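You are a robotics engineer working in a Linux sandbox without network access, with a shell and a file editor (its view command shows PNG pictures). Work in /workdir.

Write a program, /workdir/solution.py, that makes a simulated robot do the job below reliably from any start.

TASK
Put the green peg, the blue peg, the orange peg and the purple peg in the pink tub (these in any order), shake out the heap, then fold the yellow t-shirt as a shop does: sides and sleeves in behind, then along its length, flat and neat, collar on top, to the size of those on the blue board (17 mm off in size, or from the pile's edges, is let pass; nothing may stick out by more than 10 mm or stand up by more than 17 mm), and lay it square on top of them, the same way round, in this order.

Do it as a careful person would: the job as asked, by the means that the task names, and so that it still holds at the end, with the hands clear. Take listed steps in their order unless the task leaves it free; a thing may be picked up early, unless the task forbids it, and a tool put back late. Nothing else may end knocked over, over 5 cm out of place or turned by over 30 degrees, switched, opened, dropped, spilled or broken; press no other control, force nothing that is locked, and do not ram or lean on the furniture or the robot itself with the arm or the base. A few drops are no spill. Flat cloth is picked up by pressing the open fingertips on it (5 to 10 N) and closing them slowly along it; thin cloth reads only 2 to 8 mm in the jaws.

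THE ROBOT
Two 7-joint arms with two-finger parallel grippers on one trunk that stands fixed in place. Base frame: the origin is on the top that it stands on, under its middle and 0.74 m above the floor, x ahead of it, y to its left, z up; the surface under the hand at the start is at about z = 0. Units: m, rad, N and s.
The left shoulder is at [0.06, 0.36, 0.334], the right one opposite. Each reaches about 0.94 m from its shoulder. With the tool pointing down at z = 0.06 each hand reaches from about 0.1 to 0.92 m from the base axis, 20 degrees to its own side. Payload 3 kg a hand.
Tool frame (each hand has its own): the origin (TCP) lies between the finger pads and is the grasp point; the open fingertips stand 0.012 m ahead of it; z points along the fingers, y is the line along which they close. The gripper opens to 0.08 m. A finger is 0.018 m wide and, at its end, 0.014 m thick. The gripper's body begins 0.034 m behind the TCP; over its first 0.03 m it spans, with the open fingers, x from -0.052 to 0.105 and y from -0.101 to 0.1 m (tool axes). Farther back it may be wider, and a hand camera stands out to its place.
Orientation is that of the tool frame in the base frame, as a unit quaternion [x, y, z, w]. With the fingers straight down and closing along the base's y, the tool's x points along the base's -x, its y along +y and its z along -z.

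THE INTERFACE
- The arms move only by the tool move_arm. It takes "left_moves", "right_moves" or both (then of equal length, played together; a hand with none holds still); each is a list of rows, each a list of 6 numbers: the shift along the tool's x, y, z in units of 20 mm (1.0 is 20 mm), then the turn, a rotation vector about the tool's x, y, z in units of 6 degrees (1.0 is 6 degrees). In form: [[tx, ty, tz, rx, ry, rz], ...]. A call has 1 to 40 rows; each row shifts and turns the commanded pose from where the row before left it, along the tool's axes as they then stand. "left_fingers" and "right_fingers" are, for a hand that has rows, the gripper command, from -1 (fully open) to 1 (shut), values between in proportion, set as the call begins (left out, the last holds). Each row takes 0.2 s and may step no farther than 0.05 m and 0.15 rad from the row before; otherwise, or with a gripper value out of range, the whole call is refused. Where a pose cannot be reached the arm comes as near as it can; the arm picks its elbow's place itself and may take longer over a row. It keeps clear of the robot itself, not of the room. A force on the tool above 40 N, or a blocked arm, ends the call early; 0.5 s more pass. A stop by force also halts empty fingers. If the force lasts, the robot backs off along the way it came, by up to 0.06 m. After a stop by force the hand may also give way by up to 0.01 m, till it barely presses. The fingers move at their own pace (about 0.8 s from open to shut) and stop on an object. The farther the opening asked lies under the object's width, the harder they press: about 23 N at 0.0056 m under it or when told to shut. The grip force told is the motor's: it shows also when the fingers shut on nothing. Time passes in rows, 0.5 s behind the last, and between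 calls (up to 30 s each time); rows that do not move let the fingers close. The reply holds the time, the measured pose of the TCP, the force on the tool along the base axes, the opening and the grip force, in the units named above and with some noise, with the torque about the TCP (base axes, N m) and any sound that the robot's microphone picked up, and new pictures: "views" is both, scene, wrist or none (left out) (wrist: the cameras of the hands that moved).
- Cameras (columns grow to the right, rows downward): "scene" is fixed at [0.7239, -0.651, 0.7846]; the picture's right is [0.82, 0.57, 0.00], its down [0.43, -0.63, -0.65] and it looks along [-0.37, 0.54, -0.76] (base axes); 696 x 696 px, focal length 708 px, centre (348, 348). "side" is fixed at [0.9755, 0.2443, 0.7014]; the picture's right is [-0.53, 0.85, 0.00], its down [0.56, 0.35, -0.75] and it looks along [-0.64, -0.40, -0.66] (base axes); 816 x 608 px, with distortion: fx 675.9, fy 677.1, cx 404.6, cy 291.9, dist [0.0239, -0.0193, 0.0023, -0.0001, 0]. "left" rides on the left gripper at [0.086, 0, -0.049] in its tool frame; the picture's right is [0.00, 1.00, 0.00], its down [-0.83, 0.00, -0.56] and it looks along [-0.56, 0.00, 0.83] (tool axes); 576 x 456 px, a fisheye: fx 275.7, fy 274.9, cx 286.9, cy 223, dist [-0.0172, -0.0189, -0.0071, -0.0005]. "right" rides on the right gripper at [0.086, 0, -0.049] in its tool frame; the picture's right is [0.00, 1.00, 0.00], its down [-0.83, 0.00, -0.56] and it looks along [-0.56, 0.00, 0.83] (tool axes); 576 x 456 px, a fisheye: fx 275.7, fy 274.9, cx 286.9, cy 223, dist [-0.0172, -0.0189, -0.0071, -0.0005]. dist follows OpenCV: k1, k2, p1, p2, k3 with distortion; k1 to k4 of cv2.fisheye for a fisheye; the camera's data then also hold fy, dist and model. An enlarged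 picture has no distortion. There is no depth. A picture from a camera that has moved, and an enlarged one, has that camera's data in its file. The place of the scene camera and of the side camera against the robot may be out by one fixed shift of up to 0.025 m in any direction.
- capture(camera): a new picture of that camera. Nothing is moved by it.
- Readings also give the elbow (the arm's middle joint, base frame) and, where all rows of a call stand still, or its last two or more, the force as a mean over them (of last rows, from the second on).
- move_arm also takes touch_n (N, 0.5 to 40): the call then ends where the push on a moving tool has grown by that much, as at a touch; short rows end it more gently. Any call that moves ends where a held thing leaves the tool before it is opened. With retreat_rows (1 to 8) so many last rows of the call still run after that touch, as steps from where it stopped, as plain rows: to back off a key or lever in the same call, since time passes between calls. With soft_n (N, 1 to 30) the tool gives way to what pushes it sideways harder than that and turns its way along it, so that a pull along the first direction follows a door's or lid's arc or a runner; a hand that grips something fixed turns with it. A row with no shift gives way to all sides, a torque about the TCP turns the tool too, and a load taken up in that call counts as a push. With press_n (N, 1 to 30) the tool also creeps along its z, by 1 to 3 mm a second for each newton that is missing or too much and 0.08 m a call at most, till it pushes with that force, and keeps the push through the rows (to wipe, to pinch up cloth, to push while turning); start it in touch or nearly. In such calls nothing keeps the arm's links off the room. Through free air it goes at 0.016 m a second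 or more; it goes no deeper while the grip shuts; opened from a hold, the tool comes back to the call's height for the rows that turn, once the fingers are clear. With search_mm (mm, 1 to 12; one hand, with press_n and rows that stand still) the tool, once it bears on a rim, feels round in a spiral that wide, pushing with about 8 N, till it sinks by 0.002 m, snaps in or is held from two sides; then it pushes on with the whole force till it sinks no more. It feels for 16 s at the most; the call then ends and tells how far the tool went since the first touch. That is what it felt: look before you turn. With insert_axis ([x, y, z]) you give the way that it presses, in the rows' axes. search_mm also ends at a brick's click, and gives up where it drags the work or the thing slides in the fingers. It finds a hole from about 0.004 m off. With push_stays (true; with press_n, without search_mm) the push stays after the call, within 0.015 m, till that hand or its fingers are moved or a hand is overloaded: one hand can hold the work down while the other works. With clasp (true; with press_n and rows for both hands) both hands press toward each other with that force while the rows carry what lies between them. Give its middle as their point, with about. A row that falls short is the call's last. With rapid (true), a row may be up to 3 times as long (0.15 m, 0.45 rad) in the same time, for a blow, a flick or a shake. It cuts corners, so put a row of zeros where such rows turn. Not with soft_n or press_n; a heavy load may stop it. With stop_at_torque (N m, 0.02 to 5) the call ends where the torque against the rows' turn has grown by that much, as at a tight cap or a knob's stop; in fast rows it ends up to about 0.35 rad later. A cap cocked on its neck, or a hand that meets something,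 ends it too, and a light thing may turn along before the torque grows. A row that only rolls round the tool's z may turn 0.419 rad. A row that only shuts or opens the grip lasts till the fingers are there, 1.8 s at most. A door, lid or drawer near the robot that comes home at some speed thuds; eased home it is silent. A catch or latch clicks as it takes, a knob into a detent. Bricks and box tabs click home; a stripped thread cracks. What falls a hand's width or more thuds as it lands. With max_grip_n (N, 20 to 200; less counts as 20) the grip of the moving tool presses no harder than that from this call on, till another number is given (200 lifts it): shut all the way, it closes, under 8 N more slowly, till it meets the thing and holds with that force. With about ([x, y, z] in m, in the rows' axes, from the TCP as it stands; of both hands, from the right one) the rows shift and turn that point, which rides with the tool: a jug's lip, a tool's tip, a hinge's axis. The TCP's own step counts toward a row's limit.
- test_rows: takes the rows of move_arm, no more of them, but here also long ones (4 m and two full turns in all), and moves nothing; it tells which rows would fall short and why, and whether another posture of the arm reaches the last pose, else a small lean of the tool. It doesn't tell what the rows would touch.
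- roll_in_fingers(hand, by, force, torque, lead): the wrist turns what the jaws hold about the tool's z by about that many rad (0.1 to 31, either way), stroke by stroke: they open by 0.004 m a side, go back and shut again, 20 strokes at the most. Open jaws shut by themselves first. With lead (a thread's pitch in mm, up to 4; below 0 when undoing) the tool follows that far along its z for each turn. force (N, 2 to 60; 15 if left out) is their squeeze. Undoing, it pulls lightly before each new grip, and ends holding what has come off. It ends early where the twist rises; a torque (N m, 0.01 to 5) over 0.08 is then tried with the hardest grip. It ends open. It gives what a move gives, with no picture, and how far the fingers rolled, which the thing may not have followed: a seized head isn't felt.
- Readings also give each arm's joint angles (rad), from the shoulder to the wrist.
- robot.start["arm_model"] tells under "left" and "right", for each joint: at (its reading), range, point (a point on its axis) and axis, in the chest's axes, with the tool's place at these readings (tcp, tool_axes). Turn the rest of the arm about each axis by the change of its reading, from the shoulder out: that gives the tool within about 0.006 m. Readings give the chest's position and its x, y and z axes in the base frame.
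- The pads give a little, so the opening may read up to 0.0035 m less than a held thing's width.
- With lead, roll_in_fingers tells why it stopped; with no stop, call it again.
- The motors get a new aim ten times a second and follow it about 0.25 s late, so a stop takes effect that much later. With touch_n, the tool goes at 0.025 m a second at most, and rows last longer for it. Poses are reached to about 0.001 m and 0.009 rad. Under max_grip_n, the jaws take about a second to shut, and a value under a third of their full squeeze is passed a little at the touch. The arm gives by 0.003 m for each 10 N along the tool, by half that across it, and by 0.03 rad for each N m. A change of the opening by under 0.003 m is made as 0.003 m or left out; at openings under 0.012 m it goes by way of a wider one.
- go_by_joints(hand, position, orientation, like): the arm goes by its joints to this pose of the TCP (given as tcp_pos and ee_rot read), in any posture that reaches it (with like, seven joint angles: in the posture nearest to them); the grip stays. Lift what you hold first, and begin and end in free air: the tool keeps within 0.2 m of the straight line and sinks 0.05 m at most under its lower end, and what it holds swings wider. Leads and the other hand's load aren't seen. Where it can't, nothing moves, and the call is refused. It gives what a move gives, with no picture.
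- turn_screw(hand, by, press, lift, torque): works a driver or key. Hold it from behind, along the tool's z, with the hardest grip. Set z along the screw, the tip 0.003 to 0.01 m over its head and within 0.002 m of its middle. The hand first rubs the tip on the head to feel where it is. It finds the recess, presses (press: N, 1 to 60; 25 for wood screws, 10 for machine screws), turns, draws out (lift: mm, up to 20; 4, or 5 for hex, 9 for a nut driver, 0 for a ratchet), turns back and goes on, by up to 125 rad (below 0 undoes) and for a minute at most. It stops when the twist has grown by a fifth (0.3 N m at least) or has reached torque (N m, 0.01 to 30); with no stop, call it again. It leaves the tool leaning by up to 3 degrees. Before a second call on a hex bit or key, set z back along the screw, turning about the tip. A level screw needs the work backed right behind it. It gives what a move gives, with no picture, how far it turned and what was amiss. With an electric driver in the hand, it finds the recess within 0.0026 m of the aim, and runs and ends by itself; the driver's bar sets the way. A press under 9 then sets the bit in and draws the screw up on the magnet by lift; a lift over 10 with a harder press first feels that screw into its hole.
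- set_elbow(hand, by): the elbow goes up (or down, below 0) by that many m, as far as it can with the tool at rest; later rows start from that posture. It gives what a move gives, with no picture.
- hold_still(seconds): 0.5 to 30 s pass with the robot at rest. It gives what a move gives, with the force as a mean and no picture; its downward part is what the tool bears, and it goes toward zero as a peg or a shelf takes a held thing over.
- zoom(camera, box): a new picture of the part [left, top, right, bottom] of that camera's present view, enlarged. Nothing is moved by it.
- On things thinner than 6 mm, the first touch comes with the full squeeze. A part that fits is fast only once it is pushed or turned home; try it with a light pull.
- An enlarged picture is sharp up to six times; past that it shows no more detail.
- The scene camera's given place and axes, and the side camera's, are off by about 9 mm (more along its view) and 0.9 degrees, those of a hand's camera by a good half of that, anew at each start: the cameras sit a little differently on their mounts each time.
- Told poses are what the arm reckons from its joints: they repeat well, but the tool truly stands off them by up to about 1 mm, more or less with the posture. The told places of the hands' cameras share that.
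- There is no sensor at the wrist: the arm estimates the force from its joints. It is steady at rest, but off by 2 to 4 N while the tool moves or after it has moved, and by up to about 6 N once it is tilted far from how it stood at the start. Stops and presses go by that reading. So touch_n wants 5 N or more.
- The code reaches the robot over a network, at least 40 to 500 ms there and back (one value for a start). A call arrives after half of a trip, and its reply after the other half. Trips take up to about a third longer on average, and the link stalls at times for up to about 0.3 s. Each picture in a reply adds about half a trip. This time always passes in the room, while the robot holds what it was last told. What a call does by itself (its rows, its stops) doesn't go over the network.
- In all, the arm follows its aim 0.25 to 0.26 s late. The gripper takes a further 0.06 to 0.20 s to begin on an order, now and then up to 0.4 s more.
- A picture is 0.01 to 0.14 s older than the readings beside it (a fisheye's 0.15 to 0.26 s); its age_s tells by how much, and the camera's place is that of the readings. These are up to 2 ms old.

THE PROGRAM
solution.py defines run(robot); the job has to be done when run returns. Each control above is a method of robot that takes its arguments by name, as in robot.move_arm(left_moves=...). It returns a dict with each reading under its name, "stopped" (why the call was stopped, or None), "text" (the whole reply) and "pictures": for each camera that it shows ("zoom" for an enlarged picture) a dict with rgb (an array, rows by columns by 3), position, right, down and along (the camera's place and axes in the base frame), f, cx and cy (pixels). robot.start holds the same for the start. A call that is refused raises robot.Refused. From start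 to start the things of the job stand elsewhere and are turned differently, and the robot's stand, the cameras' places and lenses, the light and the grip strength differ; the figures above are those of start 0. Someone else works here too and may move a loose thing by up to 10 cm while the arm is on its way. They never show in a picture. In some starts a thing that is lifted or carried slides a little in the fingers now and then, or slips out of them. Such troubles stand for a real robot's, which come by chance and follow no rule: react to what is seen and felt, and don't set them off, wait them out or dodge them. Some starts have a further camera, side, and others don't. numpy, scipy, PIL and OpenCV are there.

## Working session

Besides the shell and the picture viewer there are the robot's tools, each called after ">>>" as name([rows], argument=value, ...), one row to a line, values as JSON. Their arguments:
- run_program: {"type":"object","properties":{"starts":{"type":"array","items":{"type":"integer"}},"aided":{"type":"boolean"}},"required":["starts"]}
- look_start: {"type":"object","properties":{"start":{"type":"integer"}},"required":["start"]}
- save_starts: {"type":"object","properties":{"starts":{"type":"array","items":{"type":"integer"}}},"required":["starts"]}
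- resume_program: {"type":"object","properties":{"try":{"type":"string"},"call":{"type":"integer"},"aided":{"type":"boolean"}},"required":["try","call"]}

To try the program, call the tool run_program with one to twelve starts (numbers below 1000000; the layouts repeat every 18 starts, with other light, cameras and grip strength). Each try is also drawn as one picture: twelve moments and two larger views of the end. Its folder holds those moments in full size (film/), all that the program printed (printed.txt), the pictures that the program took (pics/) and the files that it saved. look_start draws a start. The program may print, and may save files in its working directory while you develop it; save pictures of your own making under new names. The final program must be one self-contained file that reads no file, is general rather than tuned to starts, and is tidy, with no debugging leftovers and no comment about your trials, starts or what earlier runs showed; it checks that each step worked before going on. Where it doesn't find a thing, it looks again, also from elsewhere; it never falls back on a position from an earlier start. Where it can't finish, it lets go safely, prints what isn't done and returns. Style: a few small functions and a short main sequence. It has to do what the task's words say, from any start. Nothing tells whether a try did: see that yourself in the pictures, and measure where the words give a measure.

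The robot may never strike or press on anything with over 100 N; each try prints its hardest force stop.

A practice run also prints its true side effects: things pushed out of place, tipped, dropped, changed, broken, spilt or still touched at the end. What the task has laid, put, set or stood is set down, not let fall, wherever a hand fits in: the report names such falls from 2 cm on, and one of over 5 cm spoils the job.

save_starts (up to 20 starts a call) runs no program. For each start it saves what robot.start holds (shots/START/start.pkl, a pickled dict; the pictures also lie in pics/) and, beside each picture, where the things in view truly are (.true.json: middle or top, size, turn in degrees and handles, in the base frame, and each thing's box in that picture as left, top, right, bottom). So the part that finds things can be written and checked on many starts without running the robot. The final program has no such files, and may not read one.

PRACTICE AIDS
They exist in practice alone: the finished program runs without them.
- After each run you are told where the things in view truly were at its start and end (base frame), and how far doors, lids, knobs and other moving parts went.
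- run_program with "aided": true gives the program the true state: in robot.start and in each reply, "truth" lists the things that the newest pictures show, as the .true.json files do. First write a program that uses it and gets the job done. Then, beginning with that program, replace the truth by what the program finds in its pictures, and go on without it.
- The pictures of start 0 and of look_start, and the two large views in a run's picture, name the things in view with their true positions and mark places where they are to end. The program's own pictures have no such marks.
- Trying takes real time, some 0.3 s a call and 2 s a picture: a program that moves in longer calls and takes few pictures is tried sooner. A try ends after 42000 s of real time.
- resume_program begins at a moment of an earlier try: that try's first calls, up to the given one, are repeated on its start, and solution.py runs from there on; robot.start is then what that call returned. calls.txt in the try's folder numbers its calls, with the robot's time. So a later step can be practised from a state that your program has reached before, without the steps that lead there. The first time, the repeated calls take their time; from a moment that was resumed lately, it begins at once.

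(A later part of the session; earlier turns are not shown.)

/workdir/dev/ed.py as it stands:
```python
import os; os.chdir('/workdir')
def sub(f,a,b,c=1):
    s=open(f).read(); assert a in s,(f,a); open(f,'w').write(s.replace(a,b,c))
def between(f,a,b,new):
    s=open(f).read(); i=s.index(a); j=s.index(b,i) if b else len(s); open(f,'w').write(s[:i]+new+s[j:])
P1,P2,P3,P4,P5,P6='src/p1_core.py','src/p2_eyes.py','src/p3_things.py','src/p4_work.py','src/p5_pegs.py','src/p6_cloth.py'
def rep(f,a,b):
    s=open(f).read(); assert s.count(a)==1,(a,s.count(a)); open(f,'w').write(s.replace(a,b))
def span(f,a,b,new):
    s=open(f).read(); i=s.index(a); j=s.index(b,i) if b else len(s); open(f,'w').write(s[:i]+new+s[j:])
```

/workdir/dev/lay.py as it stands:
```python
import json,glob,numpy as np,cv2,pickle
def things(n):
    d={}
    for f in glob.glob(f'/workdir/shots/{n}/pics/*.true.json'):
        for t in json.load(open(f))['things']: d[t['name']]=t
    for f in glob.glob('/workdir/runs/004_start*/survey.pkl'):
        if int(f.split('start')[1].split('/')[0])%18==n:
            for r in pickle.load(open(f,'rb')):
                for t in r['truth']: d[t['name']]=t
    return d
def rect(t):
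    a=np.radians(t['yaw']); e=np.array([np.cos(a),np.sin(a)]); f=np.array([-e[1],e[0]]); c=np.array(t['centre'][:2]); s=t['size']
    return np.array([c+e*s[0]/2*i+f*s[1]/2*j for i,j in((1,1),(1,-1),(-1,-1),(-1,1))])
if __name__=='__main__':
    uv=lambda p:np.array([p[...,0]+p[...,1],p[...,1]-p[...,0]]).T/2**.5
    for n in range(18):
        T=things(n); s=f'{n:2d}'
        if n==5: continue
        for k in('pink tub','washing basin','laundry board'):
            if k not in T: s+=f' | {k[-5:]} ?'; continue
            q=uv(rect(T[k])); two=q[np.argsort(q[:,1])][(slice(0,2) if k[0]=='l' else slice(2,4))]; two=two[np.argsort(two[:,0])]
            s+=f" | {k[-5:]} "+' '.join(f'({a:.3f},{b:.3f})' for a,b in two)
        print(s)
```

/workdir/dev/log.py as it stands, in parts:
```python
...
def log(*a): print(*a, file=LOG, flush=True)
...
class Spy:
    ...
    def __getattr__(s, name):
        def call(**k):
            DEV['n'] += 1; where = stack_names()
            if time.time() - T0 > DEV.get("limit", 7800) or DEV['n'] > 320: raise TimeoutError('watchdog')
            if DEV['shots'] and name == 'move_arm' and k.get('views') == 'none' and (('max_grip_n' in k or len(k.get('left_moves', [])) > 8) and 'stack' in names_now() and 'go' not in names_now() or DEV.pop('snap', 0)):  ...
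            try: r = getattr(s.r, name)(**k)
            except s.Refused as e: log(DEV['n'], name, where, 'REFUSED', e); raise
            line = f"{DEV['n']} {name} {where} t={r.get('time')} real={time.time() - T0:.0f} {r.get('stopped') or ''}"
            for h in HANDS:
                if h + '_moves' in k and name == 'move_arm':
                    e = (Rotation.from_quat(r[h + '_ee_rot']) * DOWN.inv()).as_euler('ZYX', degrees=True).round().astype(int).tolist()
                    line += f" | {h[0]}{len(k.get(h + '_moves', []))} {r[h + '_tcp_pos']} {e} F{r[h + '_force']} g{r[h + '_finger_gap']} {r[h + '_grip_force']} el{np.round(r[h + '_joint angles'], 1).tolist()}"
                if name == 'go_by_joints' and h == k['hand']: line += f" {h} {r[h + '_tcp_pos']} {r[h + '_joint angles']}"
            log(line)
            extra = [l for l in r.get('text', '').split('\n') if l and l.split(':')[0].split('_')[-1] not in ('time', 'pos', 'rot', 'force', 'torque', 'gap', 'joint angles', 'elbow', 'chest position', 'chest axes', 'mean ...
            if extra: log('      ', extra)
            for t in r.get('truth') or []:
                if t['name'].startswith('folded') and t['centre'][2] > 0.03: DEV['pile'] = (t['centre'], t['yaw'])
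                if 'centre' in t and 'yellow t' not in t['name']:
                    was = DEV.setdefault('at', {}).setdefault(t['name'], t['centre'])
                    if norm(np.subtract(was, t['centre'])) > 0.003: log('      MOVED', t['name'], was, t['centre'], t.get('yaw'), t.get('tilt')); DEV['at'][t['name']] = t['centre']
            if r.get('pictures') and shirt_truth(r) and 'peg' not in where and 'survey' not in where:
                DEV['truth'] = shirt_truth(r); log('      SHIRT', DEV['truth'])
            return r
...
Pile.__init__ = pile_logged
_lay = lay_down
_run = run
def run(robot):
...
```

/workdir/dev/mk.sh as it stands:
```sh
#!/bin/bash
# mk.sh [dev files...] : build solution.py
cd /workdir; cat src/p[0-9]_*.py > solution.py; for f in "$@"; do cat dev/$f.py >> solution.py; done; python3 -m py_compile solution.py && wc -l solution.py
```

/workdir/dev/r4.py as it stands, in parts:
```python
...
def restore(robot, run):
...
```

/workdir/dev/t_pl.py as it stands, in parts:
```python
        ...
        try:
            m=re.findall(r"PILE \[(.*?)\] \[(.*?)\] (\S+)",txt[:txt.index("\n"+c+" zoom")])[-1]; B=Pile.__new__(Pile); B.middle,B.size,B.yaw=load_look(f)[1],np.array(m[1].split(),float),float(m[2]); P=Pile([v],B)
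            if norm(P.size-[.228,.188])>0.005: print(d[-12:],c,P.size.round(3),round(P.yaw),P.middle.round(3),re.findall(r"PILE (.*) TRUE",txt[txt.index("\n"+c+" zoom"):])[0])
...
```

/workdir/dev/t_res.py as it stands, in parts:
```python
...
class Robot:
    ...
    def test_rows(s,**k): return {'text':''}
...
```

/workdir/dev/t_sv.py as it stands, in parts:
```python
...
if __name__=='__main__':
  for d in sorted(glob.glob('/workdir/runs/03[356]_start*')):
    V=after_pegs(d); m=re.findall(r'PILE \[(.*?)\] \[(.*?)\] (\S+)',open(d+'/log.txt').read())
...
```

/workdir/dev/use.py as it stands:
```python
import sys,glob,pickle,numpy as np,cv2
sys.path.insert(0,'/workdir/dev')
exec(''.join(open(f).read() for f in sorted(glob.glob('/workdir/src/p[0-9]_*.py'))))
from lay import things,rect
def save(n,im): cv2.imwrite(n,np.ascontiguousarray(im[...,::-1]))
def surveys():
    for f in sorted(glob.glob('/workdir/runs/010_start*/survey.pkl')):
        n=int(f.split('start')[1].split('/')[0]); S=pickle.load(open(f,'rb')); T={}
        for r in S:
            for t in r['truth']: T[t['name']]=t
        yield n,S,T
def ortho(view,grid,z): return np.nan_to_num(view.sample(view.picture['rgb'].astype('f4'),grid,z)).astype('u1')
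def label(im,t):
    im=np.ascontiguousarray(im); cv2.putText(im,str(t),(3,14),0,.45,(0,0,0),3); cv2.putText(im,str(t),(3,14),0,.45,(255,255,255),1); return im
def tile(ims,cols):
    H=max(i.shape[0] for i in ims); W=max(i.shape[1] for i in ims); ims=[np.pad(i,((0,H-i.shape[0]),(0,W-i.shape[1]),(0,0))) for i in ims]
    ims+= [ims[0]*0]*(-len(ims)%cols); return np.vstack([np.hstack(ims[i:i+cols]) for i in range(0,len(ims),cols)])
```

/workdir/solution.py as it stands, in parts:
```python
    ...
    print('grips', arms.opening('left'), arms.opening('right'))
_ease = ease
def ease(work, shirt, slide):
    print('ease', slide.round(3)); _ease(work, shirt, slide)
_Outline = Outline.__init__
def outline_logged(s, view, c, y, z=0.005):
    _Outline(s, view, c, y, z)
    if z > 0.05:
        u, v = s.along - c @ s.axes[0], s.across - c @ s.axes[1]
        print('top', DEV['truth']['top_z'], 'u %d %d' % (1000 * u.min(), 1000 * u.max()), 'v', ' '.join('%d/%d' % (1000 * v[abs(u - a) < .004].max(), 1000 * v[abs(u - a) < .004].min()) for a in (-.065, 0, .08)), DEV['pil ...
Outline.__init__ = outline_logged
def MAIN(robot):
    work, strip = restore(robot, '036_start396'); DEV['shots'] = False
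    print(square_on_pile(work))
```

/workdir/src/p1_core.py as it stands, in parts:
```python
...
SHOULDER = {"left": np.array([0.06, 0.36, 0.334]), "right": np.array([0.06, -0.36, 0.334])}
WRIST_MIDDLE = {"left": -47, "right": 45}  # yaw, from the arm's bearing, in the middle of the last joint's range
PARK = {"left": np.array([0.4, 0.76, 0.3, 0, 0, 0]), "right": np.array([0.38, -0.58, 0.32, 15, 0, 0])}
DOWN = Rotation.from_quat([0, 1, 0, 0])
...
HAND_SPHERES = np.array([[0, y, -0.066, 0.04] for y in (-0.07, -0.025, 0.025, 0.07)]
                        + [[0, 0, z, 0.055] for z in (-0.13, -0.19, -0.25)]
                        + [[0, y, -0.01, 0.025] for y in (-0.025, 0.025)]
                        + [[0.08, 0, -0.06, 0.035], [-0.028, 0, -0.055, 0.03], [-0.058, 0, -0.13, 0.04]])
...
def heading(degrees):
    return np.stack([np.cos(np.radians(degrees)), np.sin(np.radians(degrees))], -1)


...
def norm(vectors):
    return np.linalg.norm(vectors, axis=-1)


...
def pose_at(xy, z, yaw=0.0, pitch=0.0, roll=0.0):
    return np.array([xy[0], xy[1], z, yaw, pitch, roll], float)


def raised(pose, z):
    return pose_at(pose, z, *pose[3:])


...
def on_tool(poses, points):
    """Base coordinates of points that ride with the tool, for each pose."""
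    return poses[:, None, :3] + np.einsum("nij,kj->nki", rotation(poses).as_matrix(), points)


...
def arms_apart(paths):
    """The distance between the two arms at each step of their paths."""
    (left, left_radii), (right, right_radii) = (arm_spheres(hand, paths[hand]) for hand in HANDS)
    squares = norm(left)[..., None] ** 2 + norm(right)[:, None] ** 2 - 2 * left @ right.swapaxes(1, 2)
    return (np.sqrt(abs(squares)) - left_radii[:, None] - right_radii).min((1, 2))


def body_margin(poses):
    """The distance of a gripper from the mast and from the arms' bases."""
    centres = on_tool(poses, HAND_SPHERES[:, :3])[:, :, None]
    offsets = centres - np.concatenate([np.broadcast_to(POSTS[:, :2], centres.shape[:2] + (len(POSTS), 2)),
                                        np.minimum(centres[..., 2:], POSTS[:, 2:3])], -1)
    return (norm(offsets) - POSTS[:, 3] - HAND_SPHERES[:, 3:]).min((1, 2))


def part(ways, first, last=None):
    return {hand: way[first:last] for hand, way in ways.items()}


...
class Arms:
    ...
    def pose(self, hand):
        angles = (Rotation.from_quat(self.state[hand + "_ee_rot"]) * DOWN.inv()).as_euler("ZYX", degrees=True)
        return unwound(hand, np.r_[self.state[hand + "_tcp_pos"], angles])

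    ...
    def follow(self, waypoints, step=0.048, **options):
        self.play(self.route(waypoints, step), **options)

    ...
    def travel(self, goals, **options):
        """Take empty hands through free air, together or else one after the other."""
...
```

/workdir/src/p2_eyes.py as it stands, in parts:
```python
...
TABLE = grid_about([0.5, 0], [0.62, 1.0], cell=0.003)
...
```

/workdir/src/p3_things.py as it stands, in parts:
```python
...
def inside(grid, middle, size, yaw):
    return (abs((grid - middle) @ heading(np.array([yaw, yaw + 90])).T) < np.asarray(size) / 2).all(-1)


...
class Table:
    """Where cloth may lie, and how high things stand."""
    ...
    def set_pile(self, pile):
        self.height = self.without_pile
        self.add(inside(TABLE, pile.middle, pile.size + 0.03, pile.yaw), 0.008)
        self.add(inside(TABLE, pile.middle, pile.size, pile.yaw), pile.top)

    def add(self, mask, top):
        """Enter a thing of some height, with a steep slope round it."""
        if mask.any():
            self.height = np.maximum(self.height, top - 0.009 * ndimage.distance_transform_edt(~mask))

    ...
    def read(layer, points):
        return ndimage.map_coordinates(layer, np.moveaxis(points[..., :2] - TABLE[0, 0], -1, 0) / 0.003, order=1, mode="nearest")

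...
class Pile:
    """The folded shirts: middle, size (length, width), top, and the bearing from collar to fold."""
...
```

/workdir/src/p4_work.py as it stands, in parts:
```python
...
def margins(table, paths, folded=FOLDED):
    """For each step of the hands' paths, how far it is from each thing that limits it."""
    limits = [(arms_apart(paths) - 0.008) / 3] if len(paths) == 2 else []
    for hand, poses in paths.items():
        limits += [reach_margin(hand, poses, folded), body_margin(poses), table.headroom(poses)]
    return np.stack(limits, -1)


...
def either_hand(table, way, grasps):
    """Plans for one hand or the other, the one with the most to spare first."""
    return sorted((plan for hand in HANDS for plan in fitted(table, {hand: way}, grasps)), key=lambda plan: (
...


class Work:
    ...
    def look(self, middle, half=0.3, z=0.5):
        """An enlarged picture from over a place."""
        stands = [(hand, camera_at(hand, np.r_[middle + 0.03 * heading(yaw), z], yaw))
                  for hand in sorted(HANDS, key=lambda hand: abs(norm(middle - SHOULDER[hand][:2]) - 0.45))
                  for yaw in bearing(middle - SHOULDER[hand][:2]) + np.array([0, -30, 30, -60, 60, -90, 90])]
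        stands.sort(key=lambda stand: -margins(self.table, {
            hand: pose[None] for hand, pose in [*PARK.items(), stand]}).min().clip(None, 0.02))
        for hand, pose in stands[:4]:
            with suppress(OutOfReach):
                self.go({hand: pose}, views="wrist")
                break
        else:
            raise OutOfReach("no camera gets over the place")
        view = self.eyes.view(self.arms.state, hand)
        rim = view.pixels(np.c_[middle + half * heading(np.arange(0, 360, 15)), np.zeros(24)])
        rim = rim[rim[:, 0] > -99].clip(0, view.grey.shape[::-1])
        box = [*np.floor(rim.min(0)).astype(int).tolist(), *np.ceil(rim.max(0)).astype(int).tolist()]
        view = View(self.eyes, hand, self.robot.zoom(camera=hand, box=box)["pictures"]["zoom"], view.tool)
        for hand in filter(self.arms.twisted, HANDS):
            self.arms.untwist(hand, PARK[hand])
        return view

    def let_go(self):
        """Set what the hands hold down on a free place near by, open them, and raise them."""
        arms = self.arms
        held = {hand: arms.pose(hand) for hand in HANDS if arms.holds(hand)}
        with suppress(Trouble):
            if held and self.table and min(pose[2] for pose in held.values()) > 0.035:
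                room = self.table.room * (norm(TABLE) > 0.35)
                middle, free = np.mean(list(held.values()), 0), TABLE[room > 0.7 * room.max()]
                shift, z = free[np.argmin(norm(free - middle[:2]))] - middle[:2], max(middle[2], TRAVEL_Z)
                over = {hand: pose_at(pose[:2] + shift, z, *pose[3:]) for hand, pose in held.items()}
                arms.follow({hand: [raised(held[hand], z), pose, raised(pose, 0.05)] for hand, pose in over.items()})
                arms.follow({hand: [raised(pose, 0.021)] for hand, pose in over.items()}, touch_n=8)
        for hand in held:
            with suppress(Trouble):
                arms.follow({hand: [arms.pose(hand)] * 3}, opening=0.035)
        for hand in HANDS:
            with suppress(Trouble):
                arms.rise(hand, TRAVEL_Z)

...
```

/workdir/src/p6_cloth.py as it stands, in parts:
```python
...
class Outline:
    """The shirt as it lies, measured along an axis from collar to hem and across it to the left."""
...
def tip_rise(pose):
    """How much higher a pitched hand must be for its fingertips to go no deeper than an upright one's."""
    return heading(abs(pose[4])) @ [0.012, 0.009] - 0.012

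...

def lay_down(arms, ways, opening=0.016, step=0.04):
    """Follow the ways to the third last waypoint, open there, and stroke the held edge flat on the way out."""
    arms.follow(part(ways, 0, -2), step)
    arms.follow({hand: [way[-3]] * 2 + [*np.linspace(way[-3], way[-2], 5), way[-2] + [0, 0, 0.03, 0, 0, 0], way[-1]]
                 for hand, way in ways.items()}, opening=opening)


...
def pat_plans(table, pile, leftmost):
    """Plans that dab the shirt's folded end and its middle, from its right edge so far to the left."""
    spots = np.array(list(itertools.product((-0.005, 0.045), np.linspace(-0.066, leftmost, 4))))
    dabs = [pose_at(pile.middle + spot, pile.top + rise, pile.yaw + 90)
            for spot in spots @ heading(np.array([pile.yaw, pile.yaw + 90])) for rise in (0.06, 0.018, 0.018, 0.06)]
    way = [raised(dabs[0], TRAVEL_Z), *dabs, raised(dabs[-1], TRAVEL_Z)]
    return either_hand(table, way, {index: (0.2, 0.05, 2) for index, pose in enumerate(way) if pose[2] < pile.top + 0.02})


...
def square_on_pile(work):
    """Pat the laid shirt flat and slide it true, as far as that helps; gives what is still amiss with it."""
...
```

```bash
cd /workdir/dev; grep -v "SHIRT\|every row" ../runs/038_start396/log.txt | cut -c1-520
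```

```text
NEXT stack yaw 47.7
   PILE [0.2619 0.2586] [0.228 0.188] 43.3 TRUE
1 move_arm ready/go/travel/play t=299.9 real=30  | l13 [0.4016, 0.7602, 0.2974] [0, 0, 0] F[1.2, 1.2, -0.7] g0.0794 0.0 el[-0.9, -0.0, 0.1, 2.2, 0.0, 1.0, -0.9] | r13 [0.3038, 0.2076, 0.1509] [133, 0, 0] F[0.2, -0.2, 0.5] g0.0799 0.0 el[1.0, 0.4, 0.2, 2.0, -0.1, 0.7, -1.1]
2 test_rows plan_logged/approach/ready/shortfall t=None real=31 
       ['right hand would fall short: row 14 (row 14: the arm would meet the other arm; short by 0.032 m and 0.017 rad; no clear posture reaches the last pose from here; it does with the tool turned by [0.192, 0.175, 0.0] rad about the base axes)']
3 move_arm ready/go/travel/play t=301.6 real=32  | l5 [0.4005, 0.7602, 0.2997] [0, 0, 0] F[0.3, 0.5, -0.8] g0.0794 0.0 el[-0.9, -0.0, 0.1, 2.2, 0.0, 1.0, -0.9] | r5 [0.3033, 0.2075, 0.1497] [133, 0, 0] F[0.2, -0.5, 0.9] g0.0799 0.0 el[1.0, 0.4, 0.2, 2.0, -0.1, 0.7, -1.1]
4 test_rows plan_logged/approach/ready/shortfall t=None real=32 
       ['right hand would fall short: row 14 (row 14: the arm would meet the other arm; short by 0.039 m and 0.0 rad; no clear posture reaches the last pose from here; it does with the tool turned by [0.192, 0.175, 0.0] rad about the base axes)']
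5 move_arm ready/go/travel/play t=303.3 real=33  | l5 [0.3999, 0.7599, 0.3002] [0, 0, 0] F[0.3, 1.5, -0.5] g0.0794 0.0 el[-0.9, -0.0, 0.1, 2.2, 0.0, 1.0, -0.9] | r5 [0.3034, 0.2068, 0.1493] [134, 0, 0] F[-0.2, -0.5, 1.1] g0.0799 0.0 el[1.0, 0.4, 0.2, 2.0, -0.1, 0.7, -1.1]
6 test_rows plan_logged/approach/ready/shortfall t=None real=33 
       ['right hand would fall short: row 14 (row 14: the arm would meet the other arm; short by 0.012 m and 0.0 rad; another posture of the arm reaches the last pose)']
7 move_arm ready/go/travel/play t=309.0 real=36  | l25 [0.3999, 0.7598, 0.3] [0, 0, 0] F[-0.1, 1.2, 0.1] g0.0794 0.0 el[-0.9, -0.0, 0.1, 2.2, -0.0, 1.0, -0.9] | r25 [0.3039, 0.2068, 0.1503] [-44, 4, -1] F[-1.0, 0.2, 0.8] g0.0799 0.1 el[1.4, 0.5, -0.3, 2.0, 0.3, 0.7, 1.7]
8 test_rows plan_logged/approach/ready/shortfall t=None real=37 
       ['right hand would fall short: row 15, 16, 17, 22, 32, 36, 37, 38, 39, 40 (row 15: the arm would meet the other arm; short by 0.01 m and 0.052 rad; no clear posture reaches the last pose from here; it does with the tool turned by [-0.017, 0.262, 0.035] rad about the base axes)']
9 move_arm ready/go/travel/play t=314.3 real=40  | l23 [0.3021, 0.2065, 0.1522] [-47, 9, 0] F[0.4, 2.5, -0.9] g0.0794 0.1 el[-0.1, -0.5, 0.8, 3.0, 0.5, 0.8, -0.6] | r23 [0.3784, -0.581, 0.3166] [15, 0, 0] F[-0.3, 0.0, 1.1] g0.0799 0.0 el[0.4, -0.8, -0.9, 2.5, -0.7, 1.2, -0.3]
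10 test_rows plan_logged/approach/ready/shortfall t=None real=40 
   PLAN #5 lack 0.000 cost 182 cpu 0.1
       left [[0.304, 0.207, 0.15, -47, 9, 0], [0.304, 0.207, 0.112, -46, 10, 0], [0.304, 0.207, 0.07, -47, 8, 0], [0.304, 0.207, 0.07, -47, 8, 0], [0.304, 0.207, 0.112, -46, 10, 1], [0.273, 0.239, 0.112, -46, 21, -1], [0.273, 0.239, 0.07, -46, 20, 0], [0.273, 0.239, 0.07, -46, 20, 0], [0.273, 0.239, 0.112, -45, 22, 3], [0.243, 0.271, 0.112, -45, 32, 0], [0.243, 0.271, 0.07, -46, 31, 0], [0.243, 0.271, 0.07, -46, 31, 0], [0.243, 0.271, 0.112, -41, 34, 3], [0.213, 0.303, 0.112, -35, 44, -3], [0.213, 0.303, 0.07, -28,
11 move_arm square_on_pile/pat/follow/play t=323.3 real=95  | l40 [0.3404, 0.2415, 0.0915] [-46, 4, 1] F[-1.0, 1.2, 0.0] g0.0794 0.1 el[-0.5, -0.1, 1.0, 3.0, 0.3, 0.3, -0.6]
12 move_arm square_on_pile/pat/follow/play t=328.7 real=131  | l24 [0.2493, 0.3375, 0.1533] [-45, 41, -3] F[-0.2, 3.0, -1.3] g0.0794 0.0 el[-0.5, -0.5, 1.0, 2.9, 0.1, 1.2, -0.6]
13 move_arm look/go/travel/play t=333.9 real=135  | l23 [0.3996, 0.76, 0.2996] [0, 0, 0] F[-0.4, 0.4, -1.3] g0.0794 0.1 el[-1.2, -0.0, 0.3, 2.2, 0.0, 1.0, -0.9] | r23 [0.3488, 0.2312, 0.3389] [-18, 22, 0] F[-1.2, -1.2, 3.5] g0.0799 0.0 el[1.3, 0.4, -0.3, 1.5, 0.5, 1.4, 1.2]
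14 zoom square_on_pile/look_saved/look t=None real=136 
       ['1.64 times; it has an f, cx and cy of its own']
15 move_arm ready/go/travel/play t=337.9 real=139  | l11 [0.3995, 0.7599, 0.3009] [0, 0, 0] F[0.0, 0.5, -1.6] g0.0794 0.1 el[-1.7, -0.1, 0.9, 2.2, 0.1, 1.0, -0.9] | r11 [0.2325, 0.2534, 0.1506] [43, 17, 0] F[0.1, 0.1, 1.8] g0.0799 0.0 el[1.4, 0.6, -0.2, 1.6, 0.3, 1.2, 0.4]
16 test_rows plan_logged/approach/ready/shortfall t=None real=139 
   PLAN #1 lack 0.000 cost 9 cpu 0.0
       right [[0.232, 0.252, 0.15, 43, 17, 0], [0.232, 0.252, 0.09, 43, 21, -1], [0.232, 0.252, 0.07, 43, 23, 0], [0.229, 0.223, 0.07, 43, 8, 0], [0.229, 0.223, 0.1, 43, 7, 0], [0.229, 0.223, 0.15, 43, 6, 0]]
17 move_arm ease/ease/follow/play t=339.2 real=139 stopped in row 2 (left hand): the arm was blocked (arm near the other arm); the commanded pose is now the measured one | r18 [0.2332, 0.2532, 0.1477] [43, 17, 0] F[-0.5, -0.5, 1.5] g0.0799 0.1 el[1.4, 0.6, -0.1, 1.6, 0.2, 1.2, 0.4]
       ['stops so far: 1', 'stopped in row 2 (left hand): the arm was blocked (arm near the other arm); the commanded pose is now the measured one']
Traceback (most recent call last):
  File "solution.py", line 1487, in run
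    try: (MAIN or _run)(Spy(robot))
         ~~~~~~~~~~~~~~^^^^^^^^^^^^
  File "solution.py", line 1537, in MAIN
    print(square_on_pile(work))
          ~~~~~~~~~~~~~~^^^^^^
  File "solution.py", line 1357, in square_on_pile
    ease(work, shirt, slide)
    ~~~~^^^^^^^^^^^^^^^^^^^^
  File "solution.py", line 1527, in ease
    print('ease', slide.round(3)); _ease(work, shirt, slide)
                                   ~~~~~^^^^^^^^^^^^^^^^^^^^
  File "solution.py", line 1342, in ease
    work.arms.follow({hand: [way[1], *np.linspace(way[1], way[2], 5), *np.linspace(way[2], way[3], 7), *way[3:]]}, step=0.03)
    ~~~~~~~~~~~~~~~~^^^^^^^^^^^^^^^^^^^^^^^^^^^^^^^^^^^^^^^^^^^^^^^^^^^^^^^^^^^^^^^^^^^^^^^^^^^^^^^^^^^^^^^^^^^^^^^^^^^^^^^^^
  File "solution.py", line 284, in follow
    self.play(self.route(waypoints, step), **options)
    ~~~~~~~~~^^^^^^^^^^^^^^^^^^^^^^^^^^^^^^^^^^^^^^^^
  File "solution.py", line 272, in play
    raise Trouble(f"a move was stopped: {stopped}")
<run_path>.Trouble: a move was stopped: stopped in row 2 (left hand): the arm was blocked (arm near the other arm); the commanded pose is now the measured one
```

View /workdir/runs/038_start396/film.png

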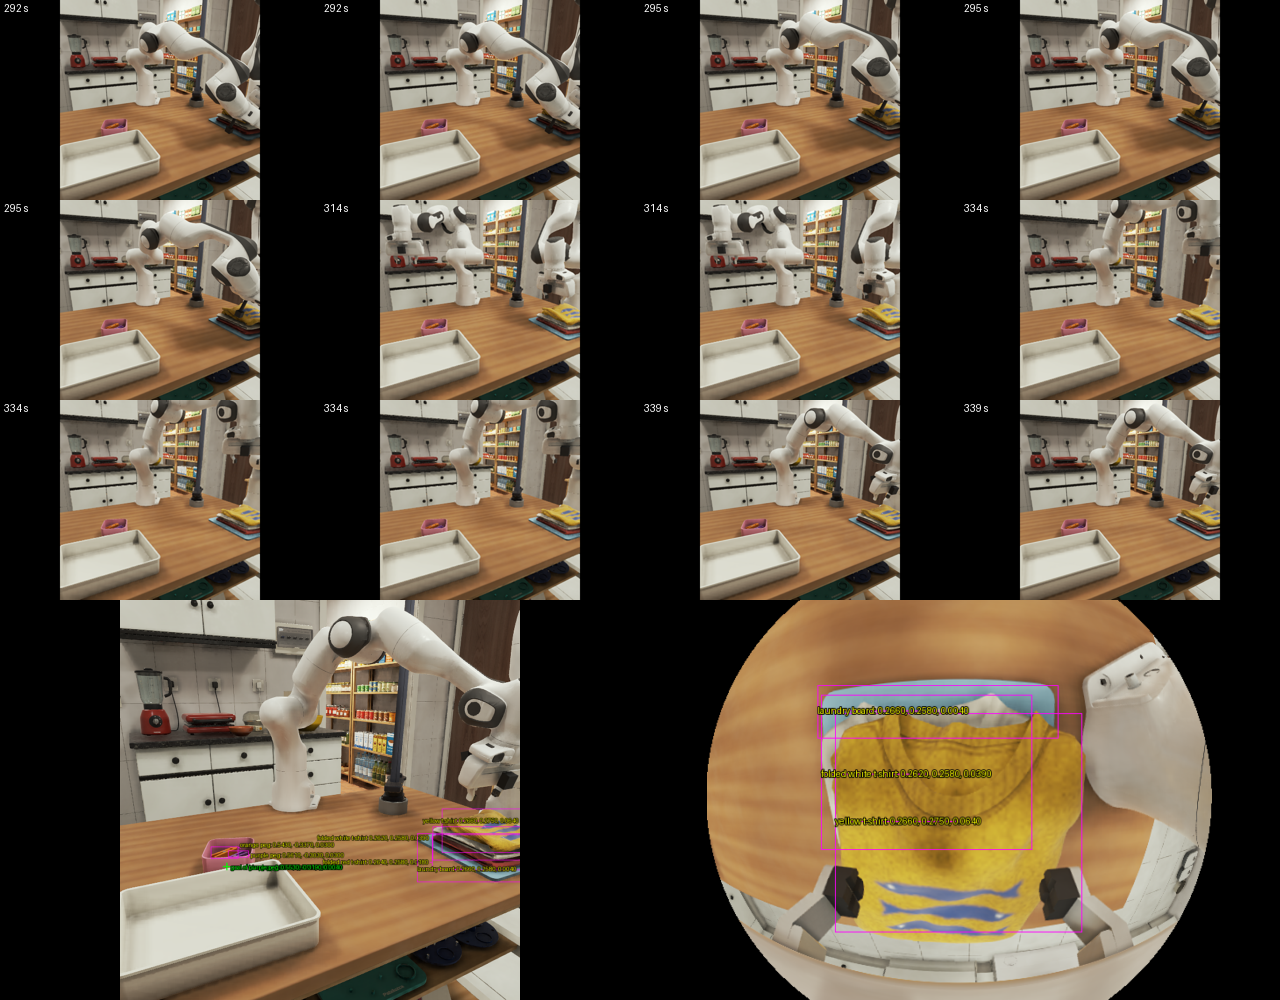

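```bash
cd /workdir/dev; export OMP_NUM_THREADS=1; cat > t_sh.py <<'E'
from use import *
import re,os,ast
def gap(poses,j1,half):
    c=on_tool(np.atleast_2d(np.array(poses,float)),HAND_SPHERES[:,:3])-SHOULDER['left']; a=np.r_[heading(-np.degrees(j1)+90),0]
    t=(c@a).clip(-half,half); d=norm(c-t[...,None]*a)-HAND_SPHERES[:,3]; return d.min(1),d.argmin(1)
for n,p,j in (('410 blocked',[.1844,.2575,.2014,111,-5,-1],-1.3),('038 blocked',[.2332,.2532,.1477,43,17,0],-1.7),('037 ok',[.2349,.2515,.15,43,13,0],-.9),('037 ok',[.2354,.2503,.074,43,17,0],-.9),('410 ok',[.1665,.26,.1526,132,-14,-1],-1.3)):
    print(n,[(h,*np.round(np.ravel(gap(p,j,h)),3)) for h in (0,0.06)])
# first pat plans against what test_rows said
for d in sorted(glob.glob('/workdir/runs/03[56]_start*')):
    t=open(d+'/log.txt').read()
    if 'NEXT stack' not in t or 'pat/follow' not in t: continue
    t=t[t.rindex('NEXT stack'):]; q=re.findall(r'PILE \[(.*?)\] \[(.*?)\] (\S+)',t[:t.index('PLAN')])[-1]
    p=Pile.__new__(Pile); p.middle,p.size,p.yaw=np.array(q[0].split(),float),np.array(q[1].split(),float),float(q[2])
    T=Table.__new__(Table); T.height=T.without_pile=np.zeros(TABLE.shape[:2]); T.set_pile(p); T.add(inside(TABLE,p.middle,p.size,p.yaw),p.top+0.01)
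    plans=sorted([pl for l in (0.066,0.055,0.044) for pl in pat_plans(T,p,l)],key=lambda pl:pl.cost>20); plans=[pl for pl in plans if pl.lack<=0.002]
    t=t[t.rindex('lay_down'):t.index('pat/follow')]
    for pl,m in zip(plans,re.finditer(r'ready/go/travel[^\n]*?\| l\d+ .*?el\[(.*?),[^\n]*\n(?:[^\n]*\n)*?\d+ test_rows[^\n]*\n([^\n]*)',t)):
        (h,w),=pl.ways.items()
        if h=='right':
            s=re.search(r'row ([\d, ]+) \(.*?by ([\d.]+)',m[2]); g=[gap(w,float(m[1]),x) for x in (0,0.06)]
            print(d[-3:],int(d[-3:])%18,m[1],'centre %.3f capsule %.3f sph %d'%(g[0][0].min(),g[1][0].min(),g[0][1][g[0][0].argmin()]),'base %.3f'%body_margin(w).min(),s.groups() if s else 'ok')
E
python3 t_sh.py | sed 's/np.float64//g'
```

```text
410 blocked [(0, (0.081), (11.0)), (0.06, (0.025), (11.0))]
038 blocked [(0, (0.151), (3.0)), (0.06, (0.115), (3.0))]
037 ok [(0, (0.149), (3.0)), (0.06, (0.11), (5.0))]
037 ok [(0, (0.182), (6.0)), (0.06, (0.129), (6.0))]
410 ok [(0, (0.088), (11.0)), (0.06, (0.044), (11.0))]
344 2 -0.9 centre 0.109 capsule 0.065 sph 11 base 0.005 ('14, 32', '0.018')
344 2 -0.9 centre 0.111 capsule 0.061 sph 11 base 0.005 ('14', '0.02')
344 2 -0.9 centre 0.119 capsule 0.071 sph 11 base 0.015 ('14', '0.011')
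352 10 -0.9 centre 0.114 capsule 0.066 sph 11 base 0.009 ('14', '0.018')
352 10 -0.9 centre 0.123 capsule 0.073 sph 11 base 0.019 ('14', '0.006')
352 10 -0.9 centre 0.132 capsule 0.081 sph 11 base 0.028 ok
355 13 -1.3 centre 0.088 capsule 0.036 sph 11 base 0.004 ('14, 31', '0.014')
355 13 -1.3 centre 0.089 capsule 0.038 sph 11 base 0.005 ('14, 32', '0.016')
355 13 -1.3 centre 0.090 capsule 0.040 sph 11 base 0.005 ('14, 32', '0.012')
355 13 -1.3 centre 0.111 capsule 0.074 sph 9 base 0.001 ok
357 15 -1.1 centre 0.089 capsule 0.037 sph 11 base 0.005 ('14', '0.023')
357 15 -1.1 centre 0.090 capsule 0.039 sph 11 base 0.005 ('14, 36', '0.013')
357 15 -1.1 centre 0.092 capsule 0.042 sph 11 base 0.006 ('32, 36', '0.017')
357 15 -1.1 centre 0.117 capsule 0.080 sph 9 base 0.005 ok
358 16 -1.3 centre 0.089 capsule 0.039 sph 11 base 0.005 ('14', '0.015')
358 16 -1.3 centre 0.090 capsule 0.041 sph 11 base 0.005 ('14, 36', '0.013')
358 16 -1.3 centre 0.092 capsule 0.043 sph 11 base 0.005 ('32, 36', '0.018')
358 16 -1.3 centre 0.116 capsule 0.080 sph 9 base 0.005 ok
359 17 -0.9 centre 0.107 capsule 0.064 sph 11 base 0.005 ('10, 14, 36', '0.004')
359 17 -0.9 centre 0.109 capsule 0.064 sph 11 base 0.005 ('14', '0.025')
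359 17 -0.9 centre 0.111 capsule 0.058 sph 11 base 0.005 ('14', '0.026')
381 3 -0.8 centre 0.091 capsule 0.040 sph 11 base 0.005 ('14, 32', '0.006')
381 3 -0.8 centre 0.098 capsule 0.046 sph 11 base 0.005 ('14, 32', '0.013')
381 3 -0.8 centre 0.107 capsule 0.054 sph 11 base 0.015 ('14', '0.003')
386 8 -0.7 centre 0.097 capsule 0.047 sph 11 base 0.005 ('14, 32, 36', '0.012')
386 8 -0.7 centre 0.107 capsule 0.055 sph 11 base 0.010 ('14', '0.011')
386 8 -0.7 centre 0.116 capsule 0.063 sph 11 base 0.021 ok
389 11 -1.3 centre 0.089 capsule 0.053 sph 11 base 0.005 ('14, 36', '0.006')
389 11 -1.3 centre 0.090 capsule 0.049 sph 11 base 0.005 ('32, 36', '0.018')
389 11 -1.3 centre 0.089 capsule 0.048 sph 11 base 0.002 ('14, 17, 28, 29, 30, 31, 32, 33, 34, 36, 37', '0.022')
389 11 -1.3 centre 0.118 capsule 0.091 sph 9 base 0.000 ok
396 0 -1.0 centre 0.110 capsule 0.062 sph 11 base 0.005 ('14, 32', '0.022')
396 0 -1.0 centre 0.113 capsule 0.061 sph 11 base 0.008 ('14', '0.03')
396 0 -1.0 centre 0.121 capsule 0.070 sph 11 base 0.017 ('14', '0.012')
396 0 -1.0 centre 0.144 capsule 0.105 sph 9 base 0.004 ('15, 16, 17, 18, 22, 32, 36, 37, 38, 39, 40', '0.009')
400 4 -0.8 centre 0.100 capsule 0.048 sph 11 base 0.012 ('14, 32', '0.007')
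400 4 -0.8 centre 0.110 capsule 0.057 sph 11 base 0.022 ('36', '0.005')
400 4 -0.8 centre 0.120 capsule 0.066 sph 11 base 0.031 ok
402 6 -0.9 centre 0.111 capsule 0.063 sph 11 base 0.005 ('14', '0.022')
402 6 -0.9 centre 0.118 capsule 0.071 sph 11 base 0.014 ('14, 32', '0.008')
402 6 -0.9 centre 0.127 capsule 0.081 sph 11 base 0.023 ok
403 7 -0.9 centre 0.116 capsule 0.066 sph 11 base 0.011 ('14', '0.019')
403 7 -0.9 centre 0.124 capsule 0.075 sph 11 base 0.020 ('14', '0.008')
403 7 -0.9 centre 0.132 capsule 0.085 sph 11 base 0.028 ok
405 9 -1.2 centre 0.108 capsule 0.065 sph 11 base 0.005 ('14, 32, 36', '0.033')
405 9 -1.2 centre 0.110 capsule 0.062 sph 11 base 0.005 ('14, 36', '0.029')
405 9 -1.2 centre 0.113 capsule 0.060 sph 11 base 0.008 ('14', '0.024')
405 9 -1.2 centre 0.134 capsule 0.089 sph 9 base 0.004 ('10, 16, 17, 22, 32, 33, 34, 35, 36, 37, 38, 39, 40', '0.01')
408 12 -2.7 centre 0.100 capsule 0.099 sph 11 base 0.005 ok
410 14 -1.3 centre 0.089 capsule 0.046 sph 11 base 0.005 ('36', '0.005')
410 14 -1.3 centre 0.090 capsule 0.048 sph 11 base 0.005 ('32, 36', '0.003')
410 14 -1.3 centre 0.088 capsule 0.045 sph 11 base 0.005 ok
415 1 0.3 centre 0.088 capsule 0.084 sph 11 base 0.005 ('14, 32, 35', '0.011')
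415 1 0.3 centre 0.089 capsule 0.084 sph 11 base 0.000 ('14, 17', '0.019')
415 1 0.3 centre 0.113 capsule 0.108 sph 9 base 0.004 ok
428 14 -1.2 centre 0.089 capsule 0.042 sph 11 base 0.005 ('36', '0.02')
428 14 -1.2 centre 0.090 capsule 0.043 sph 11 base 0.005 ('32, 36', '0.006')
428 14 -1.2 centre 0.088 capsule 0.040 sph 11 base 0.004 ('13, 33', '0.016')
428 14 -1.2 centre 0.113 capsule 0.076 sph 9 base 0.004 ok
```

```bash
cd /workdir; PYTHONPATH=dev:$PYTHONPATH python3 - <<'E'
from ed import *
rep(P1,'np.array([0.4, 0.76, 0.3, 0, 0, 0])','np.array([0.28, 0.7, 0.32, 0, 0, 0])')
rep(P1,'''def part(ways''','''def shoulder_margin(hand, poses):
    """The distance of a gripper from the other arm's shoulder, whichever way that is turned."""
    centres = on_tool(poses, HAND_SPHERES[:, :3])
    return (norm(centres - SHOULDER[hand] * [1, -1, 1]) - HAND_SPHERES[:, 3] - 0.125).min(1)


def part(ways''')
rep(P4,'''    limits = [(arms_apart(paths) - 0.008) / 3] if len(paths) == 2 else []
''','''    limits = [(arms_apart(paths) - 0.008) / 3 if len(paths) == 2 else shoulder_margin(*paths, *paths.values())]
''')
rep(P6,'''    """Plans that dab the shirt's folded end and its middle, from its right edge so far to the left."""
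    spots = np.array(list(itertools.product((-0.005, 0.045), np.linspace(-0.066, leftmost, 4))))
''','''    """Plans that dab the shirt's middle from its right edge so far to the left, and its folded end on the way back."""
    row = np.linspace(-0.066, leftmost, 4)
    spots = np.c_[np.repeat([-0.005, 0.045], 4), np.r_[row, row[::-1]]]
''')
rep(P6,'''        with suppress(OutOfReach):
            return arms.follow({hand: [raised(pose, pose[2] + tip_rise(pose))''','''        with suppress(Trouble):
            return arms.follow({hand: [raised(pose, pose[2] + tip_rise(pose))''')
rep(P6,'''        ease(work, shirt, slide)
    size''','''        try:
            ease(work, shirt, slide)
        except Trouble as trouble:
            print(f"Looking again: {trouble}.")
    size''')
s=open('dev/log.py').read()
s=s.replace("""                if name == 'go_by_joints' and h""","""                elif name == 'move_arm' and (r.get('stopped') or 'meet' in r['text']): line += f" | idle {h} {r[h + '_tcp_pos']} F{r[h + '_force']} {r[h + '_joint angles']}"
                if name == 'go_by_joints' and h""")
s=s.replace("_lay = lay_down\n","""_ease = ease
def ease(work, shirt, slide):
    log('   EASE', slide.round(3)); print('ease', (1000 * slide).round()); _ease(work, shirt, slide)
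_Outline = Outline.__init__
def outline_logged(s, view, c, y, z=0.005):
    _Outline(s, view, c, y, z)
    if z > 0.05:
        u, v = s.along - c @ s.axes[0], s.across - c @ s.axes[1]
        print('u %d %d v %d %d' % tuple(1000 * np.r_[u.min(), u.max(), v.min(), v.max()]), DEV.get('truth', {}).get('top_z', ''))
Outline.__init__ = outline_logged
_lay = lay_down
""")
open('dev/log.py','w').write(s)
E
cd dev; export OMP_NUM_THREADS=1
cat > r7.py <<'E'
def MAIN(robot):
    work, strip = restore(robot, '036_start396'); DEV['shots'] = False
    print(square_on_pile(work))
E
cat > t_pat2.py <<'E'
from use import *
import re
seen=set()
for d in sorted(glob.glob('/workdir/runs/03[356]_start*'),key=lambda d:int(d[-3:])%18):
    t=open(d+'/log.txt').read(); L=int(d[-3:])%18
    if 'NEXT stack' not in t or 'pat/follow' not in t or L in seen: continue
    seen.add(L); t=t[t.rindex('NEXT stack'):]; q=re.findall(r'PILE \[(.*?)\] \[(.*?)\] (\S+)',t[:t.index('PLAN')])[-1]
    p=Pile.__new__(Pile); p.middle,p.size,p.yaw=np.array(q[0].split(),float),np.array(q[1].split(),float),float(q[2])
    T=Table.__new__(Table); T.height=T.without_pile=np.zeros(TABLE.shape[:2]); T.set_pile(p); T.add(inside(TABLE,p.middle,p.size,p.yaw),p.top+0.01)
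    plans=sorted([pl for l in (0.066,0.055,0.044) for pl in pat_plans(T,p,l)],key=lambda pl:pl.cost>20)
    ax=heading(np.array([p.yaw,p.yaw+90])); a=p.middle+np.array([-0.035,0.005])@ax; b=a+np.array([-0.015,0.015])@ax; z=0.0705
    E=either_hand(T,[pose_at(x,h,p.yaw) for x,h in ((a,.15),(a,z+.02),(a,z),(b,z),(b,z+.03),(b,.15))],dict.fromkeys((2,3),(2,0.05,2)))
    f=lambda pl,i:'%s lack %.3f cost %d %s'%(list(pl.ways)[0][0],pl.lack,pl.cost,list(pl.ways.values())[0][i,3:].round().astype(int))
    print(L,p.middle.round(2),round(p.yaw),'|',f(plans[0],14),'|',f(plans[1],14),'| ease',f(E[0],3),'|',f(E[1],3))
E
python3 t_pat2.py; cd ..; bash dev/mk.sh log r4 r7; cd dev; python3 t_res.py | tail -3
```

```text
0 [0.26 0.26] 43 | r lack 0.000 cost 2 [133  -5   0] | r lack 0.000 cost 1 [133  -3   0] | ease r lack 0.000 cost 64 [41 41  2] | r lack 0.004 cost 112 [221 -21  -4]
1 [0.21 0.22] 61 | r lack 0.000 cost 13 [151  -5   0] | r lack 0.006 cost 282 [151 -21   0] | ease r lack 0.000 cost 0 [61  0  0] | r lack 0.000 cost 0 [241   0   0]
2 [0.23 0.21] 35 | r lack 0.000 cost 3 [125  -5   0] | r lack 0.000 cost 2 [124  -2   0] | ease r lack 0.001 cost 63 [33 41  2] | r lack 0.003 cost 73 [213 -21  -3]
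3 [0.17 0.15] 28 | r lack 0.000 cost 5 [119  -5   0] | r lack 0.000 cost 1 [118  -2   0] | ease r lack 0.000 cost 0 [208   0   0] | r lack 0.000 cost 0 [28  0  0]
4 [0.17 0.14] 30 | r lack 0.000 cost 0 [120   0   0] | r lack 0.000 cost 0 [120   0   0] | ease r lack 0.000 cost 0 [210   0   0] | r lack 0.000 cost 0 [30  0  0]
5 [0.5  0.44] -18 | l lack 0.000 cost 0 [-108    0    0] | l lack 0.000 cost 0 [72  0  0] | ease l lack 0.000 cost 0 [-18   0   0] | l lack 0.000 cost 27 [-197  -21   -1]
6 [0.27 0.24] 46 | r lack 0.000 cost 2 [136  -3   0] | r lack 0.000 cost 0 [136   0   0] | ease r lack 0.000 cost 19 [46 13  1] | r lack 0.000 cost 19 [226 -14  -1]
7 [0.27 0.24] 42 | r lack 0.000 cost 0 [132  -2   0] | r lack 0.000 cost 0 [132   0   0] | ease r lack 0.000 cost 7 [42 16  1] | r lack 0.000 cost 7 [222 -16  -1]
8 [0.17 0.15] 26 | r lack 0.000 cost 3 [115  -4   0] | r lack 0.000 cost 1 [115  -1   0] | ease r lack 0.000 cost 0 [206   0   0] | r lack 0.000 cost 0 [26  0  0]
9 [0.26 0.27] 47 | r lack 0.000 cost 8 [135 -11   0] | r lack 0.000 cost 3 [138  -5   0] | ease r lack 0.004 cost 156 [44 41  4] | r lack 0.008 cost 270 [224 -21  -6]
10 [0.24 0.19] 37 | r lack 0.000 cost 0 [127  -1   0] | r lack 0.000 cost 0 [127   0   0] | ease r lack 0.000 cost 0 [37  0  0] | r lack 0.000 cost 0 [217   0   0]
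11 [0.22 0.2 ] 70 | r lack 0.000 cost 12 [160  -2   0] | r lack 0.000 cost 2 [160   0   0] | ease r lack 0.000 cost 0 [70  0  0] | r lack 0.000 cost 0 [250   0   0]
12 [0.23 0.2 ] 42 | r lack 0.000 cost 4 [130  -6   0] | r lack 0.000 cost 1 [131  -2   0] | ease r lack 0.000 cost 4 [ 42 -13   0] | r lack 0.000 cost 4 [222  13   0]
13 [0.24 0.23] 70 | r lack 0.000 cost 8 [160  -4   0] | r lack 0.000 cost 2 [160  -1   0] | ease r lack 0.000 cost 0 [70  0  0] | r lack 0.000 cost 0 [250   0   0]
14 [0.18 0.18] 43 | r lack 0.000 cost 11 [137  -6   0] | r lack 0.000 cost 3 [133  -3   0] | ease r lack 0.000 cost 0 [43 -1  0] | r lack 0.000 cost 0 [223   1   0]
15 [0.24 0.22] 69 | r lack 0.000 cost 8 [159  -3   0] | r lack 0.000 cost 2 [160  -1   0] | ease r lack 0.000 cost 0 [69  0  0] | r lack 0.000 cost 0 [249   0   0]
16 [0.24 0.22] 66 | r lack 0.000 cost 8 [156  -4   0] | r lack 0.000 cost 3 [156  -2   0] | ease r lack 0.000 cost 0 [66  0  0] | r lack 0.000 cost 0 [246   0   0]
17 [0.2 0.2] 22 | r lack 0.000 cost 10 [111 -13   0] | r lack 0.000 cost 3 [113  -6   0] | ease r lack 0.005 cost 180 [18 41  4] | r lack 0.009 cost 309 [198 -21  -6]
1548 solution.py
u -111 118 v -126 95 0.092
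['the shirt is 32 mm off the size of the others', "the shirt lies 32 mm off the pile's edges"]
calls 18 real 6
```

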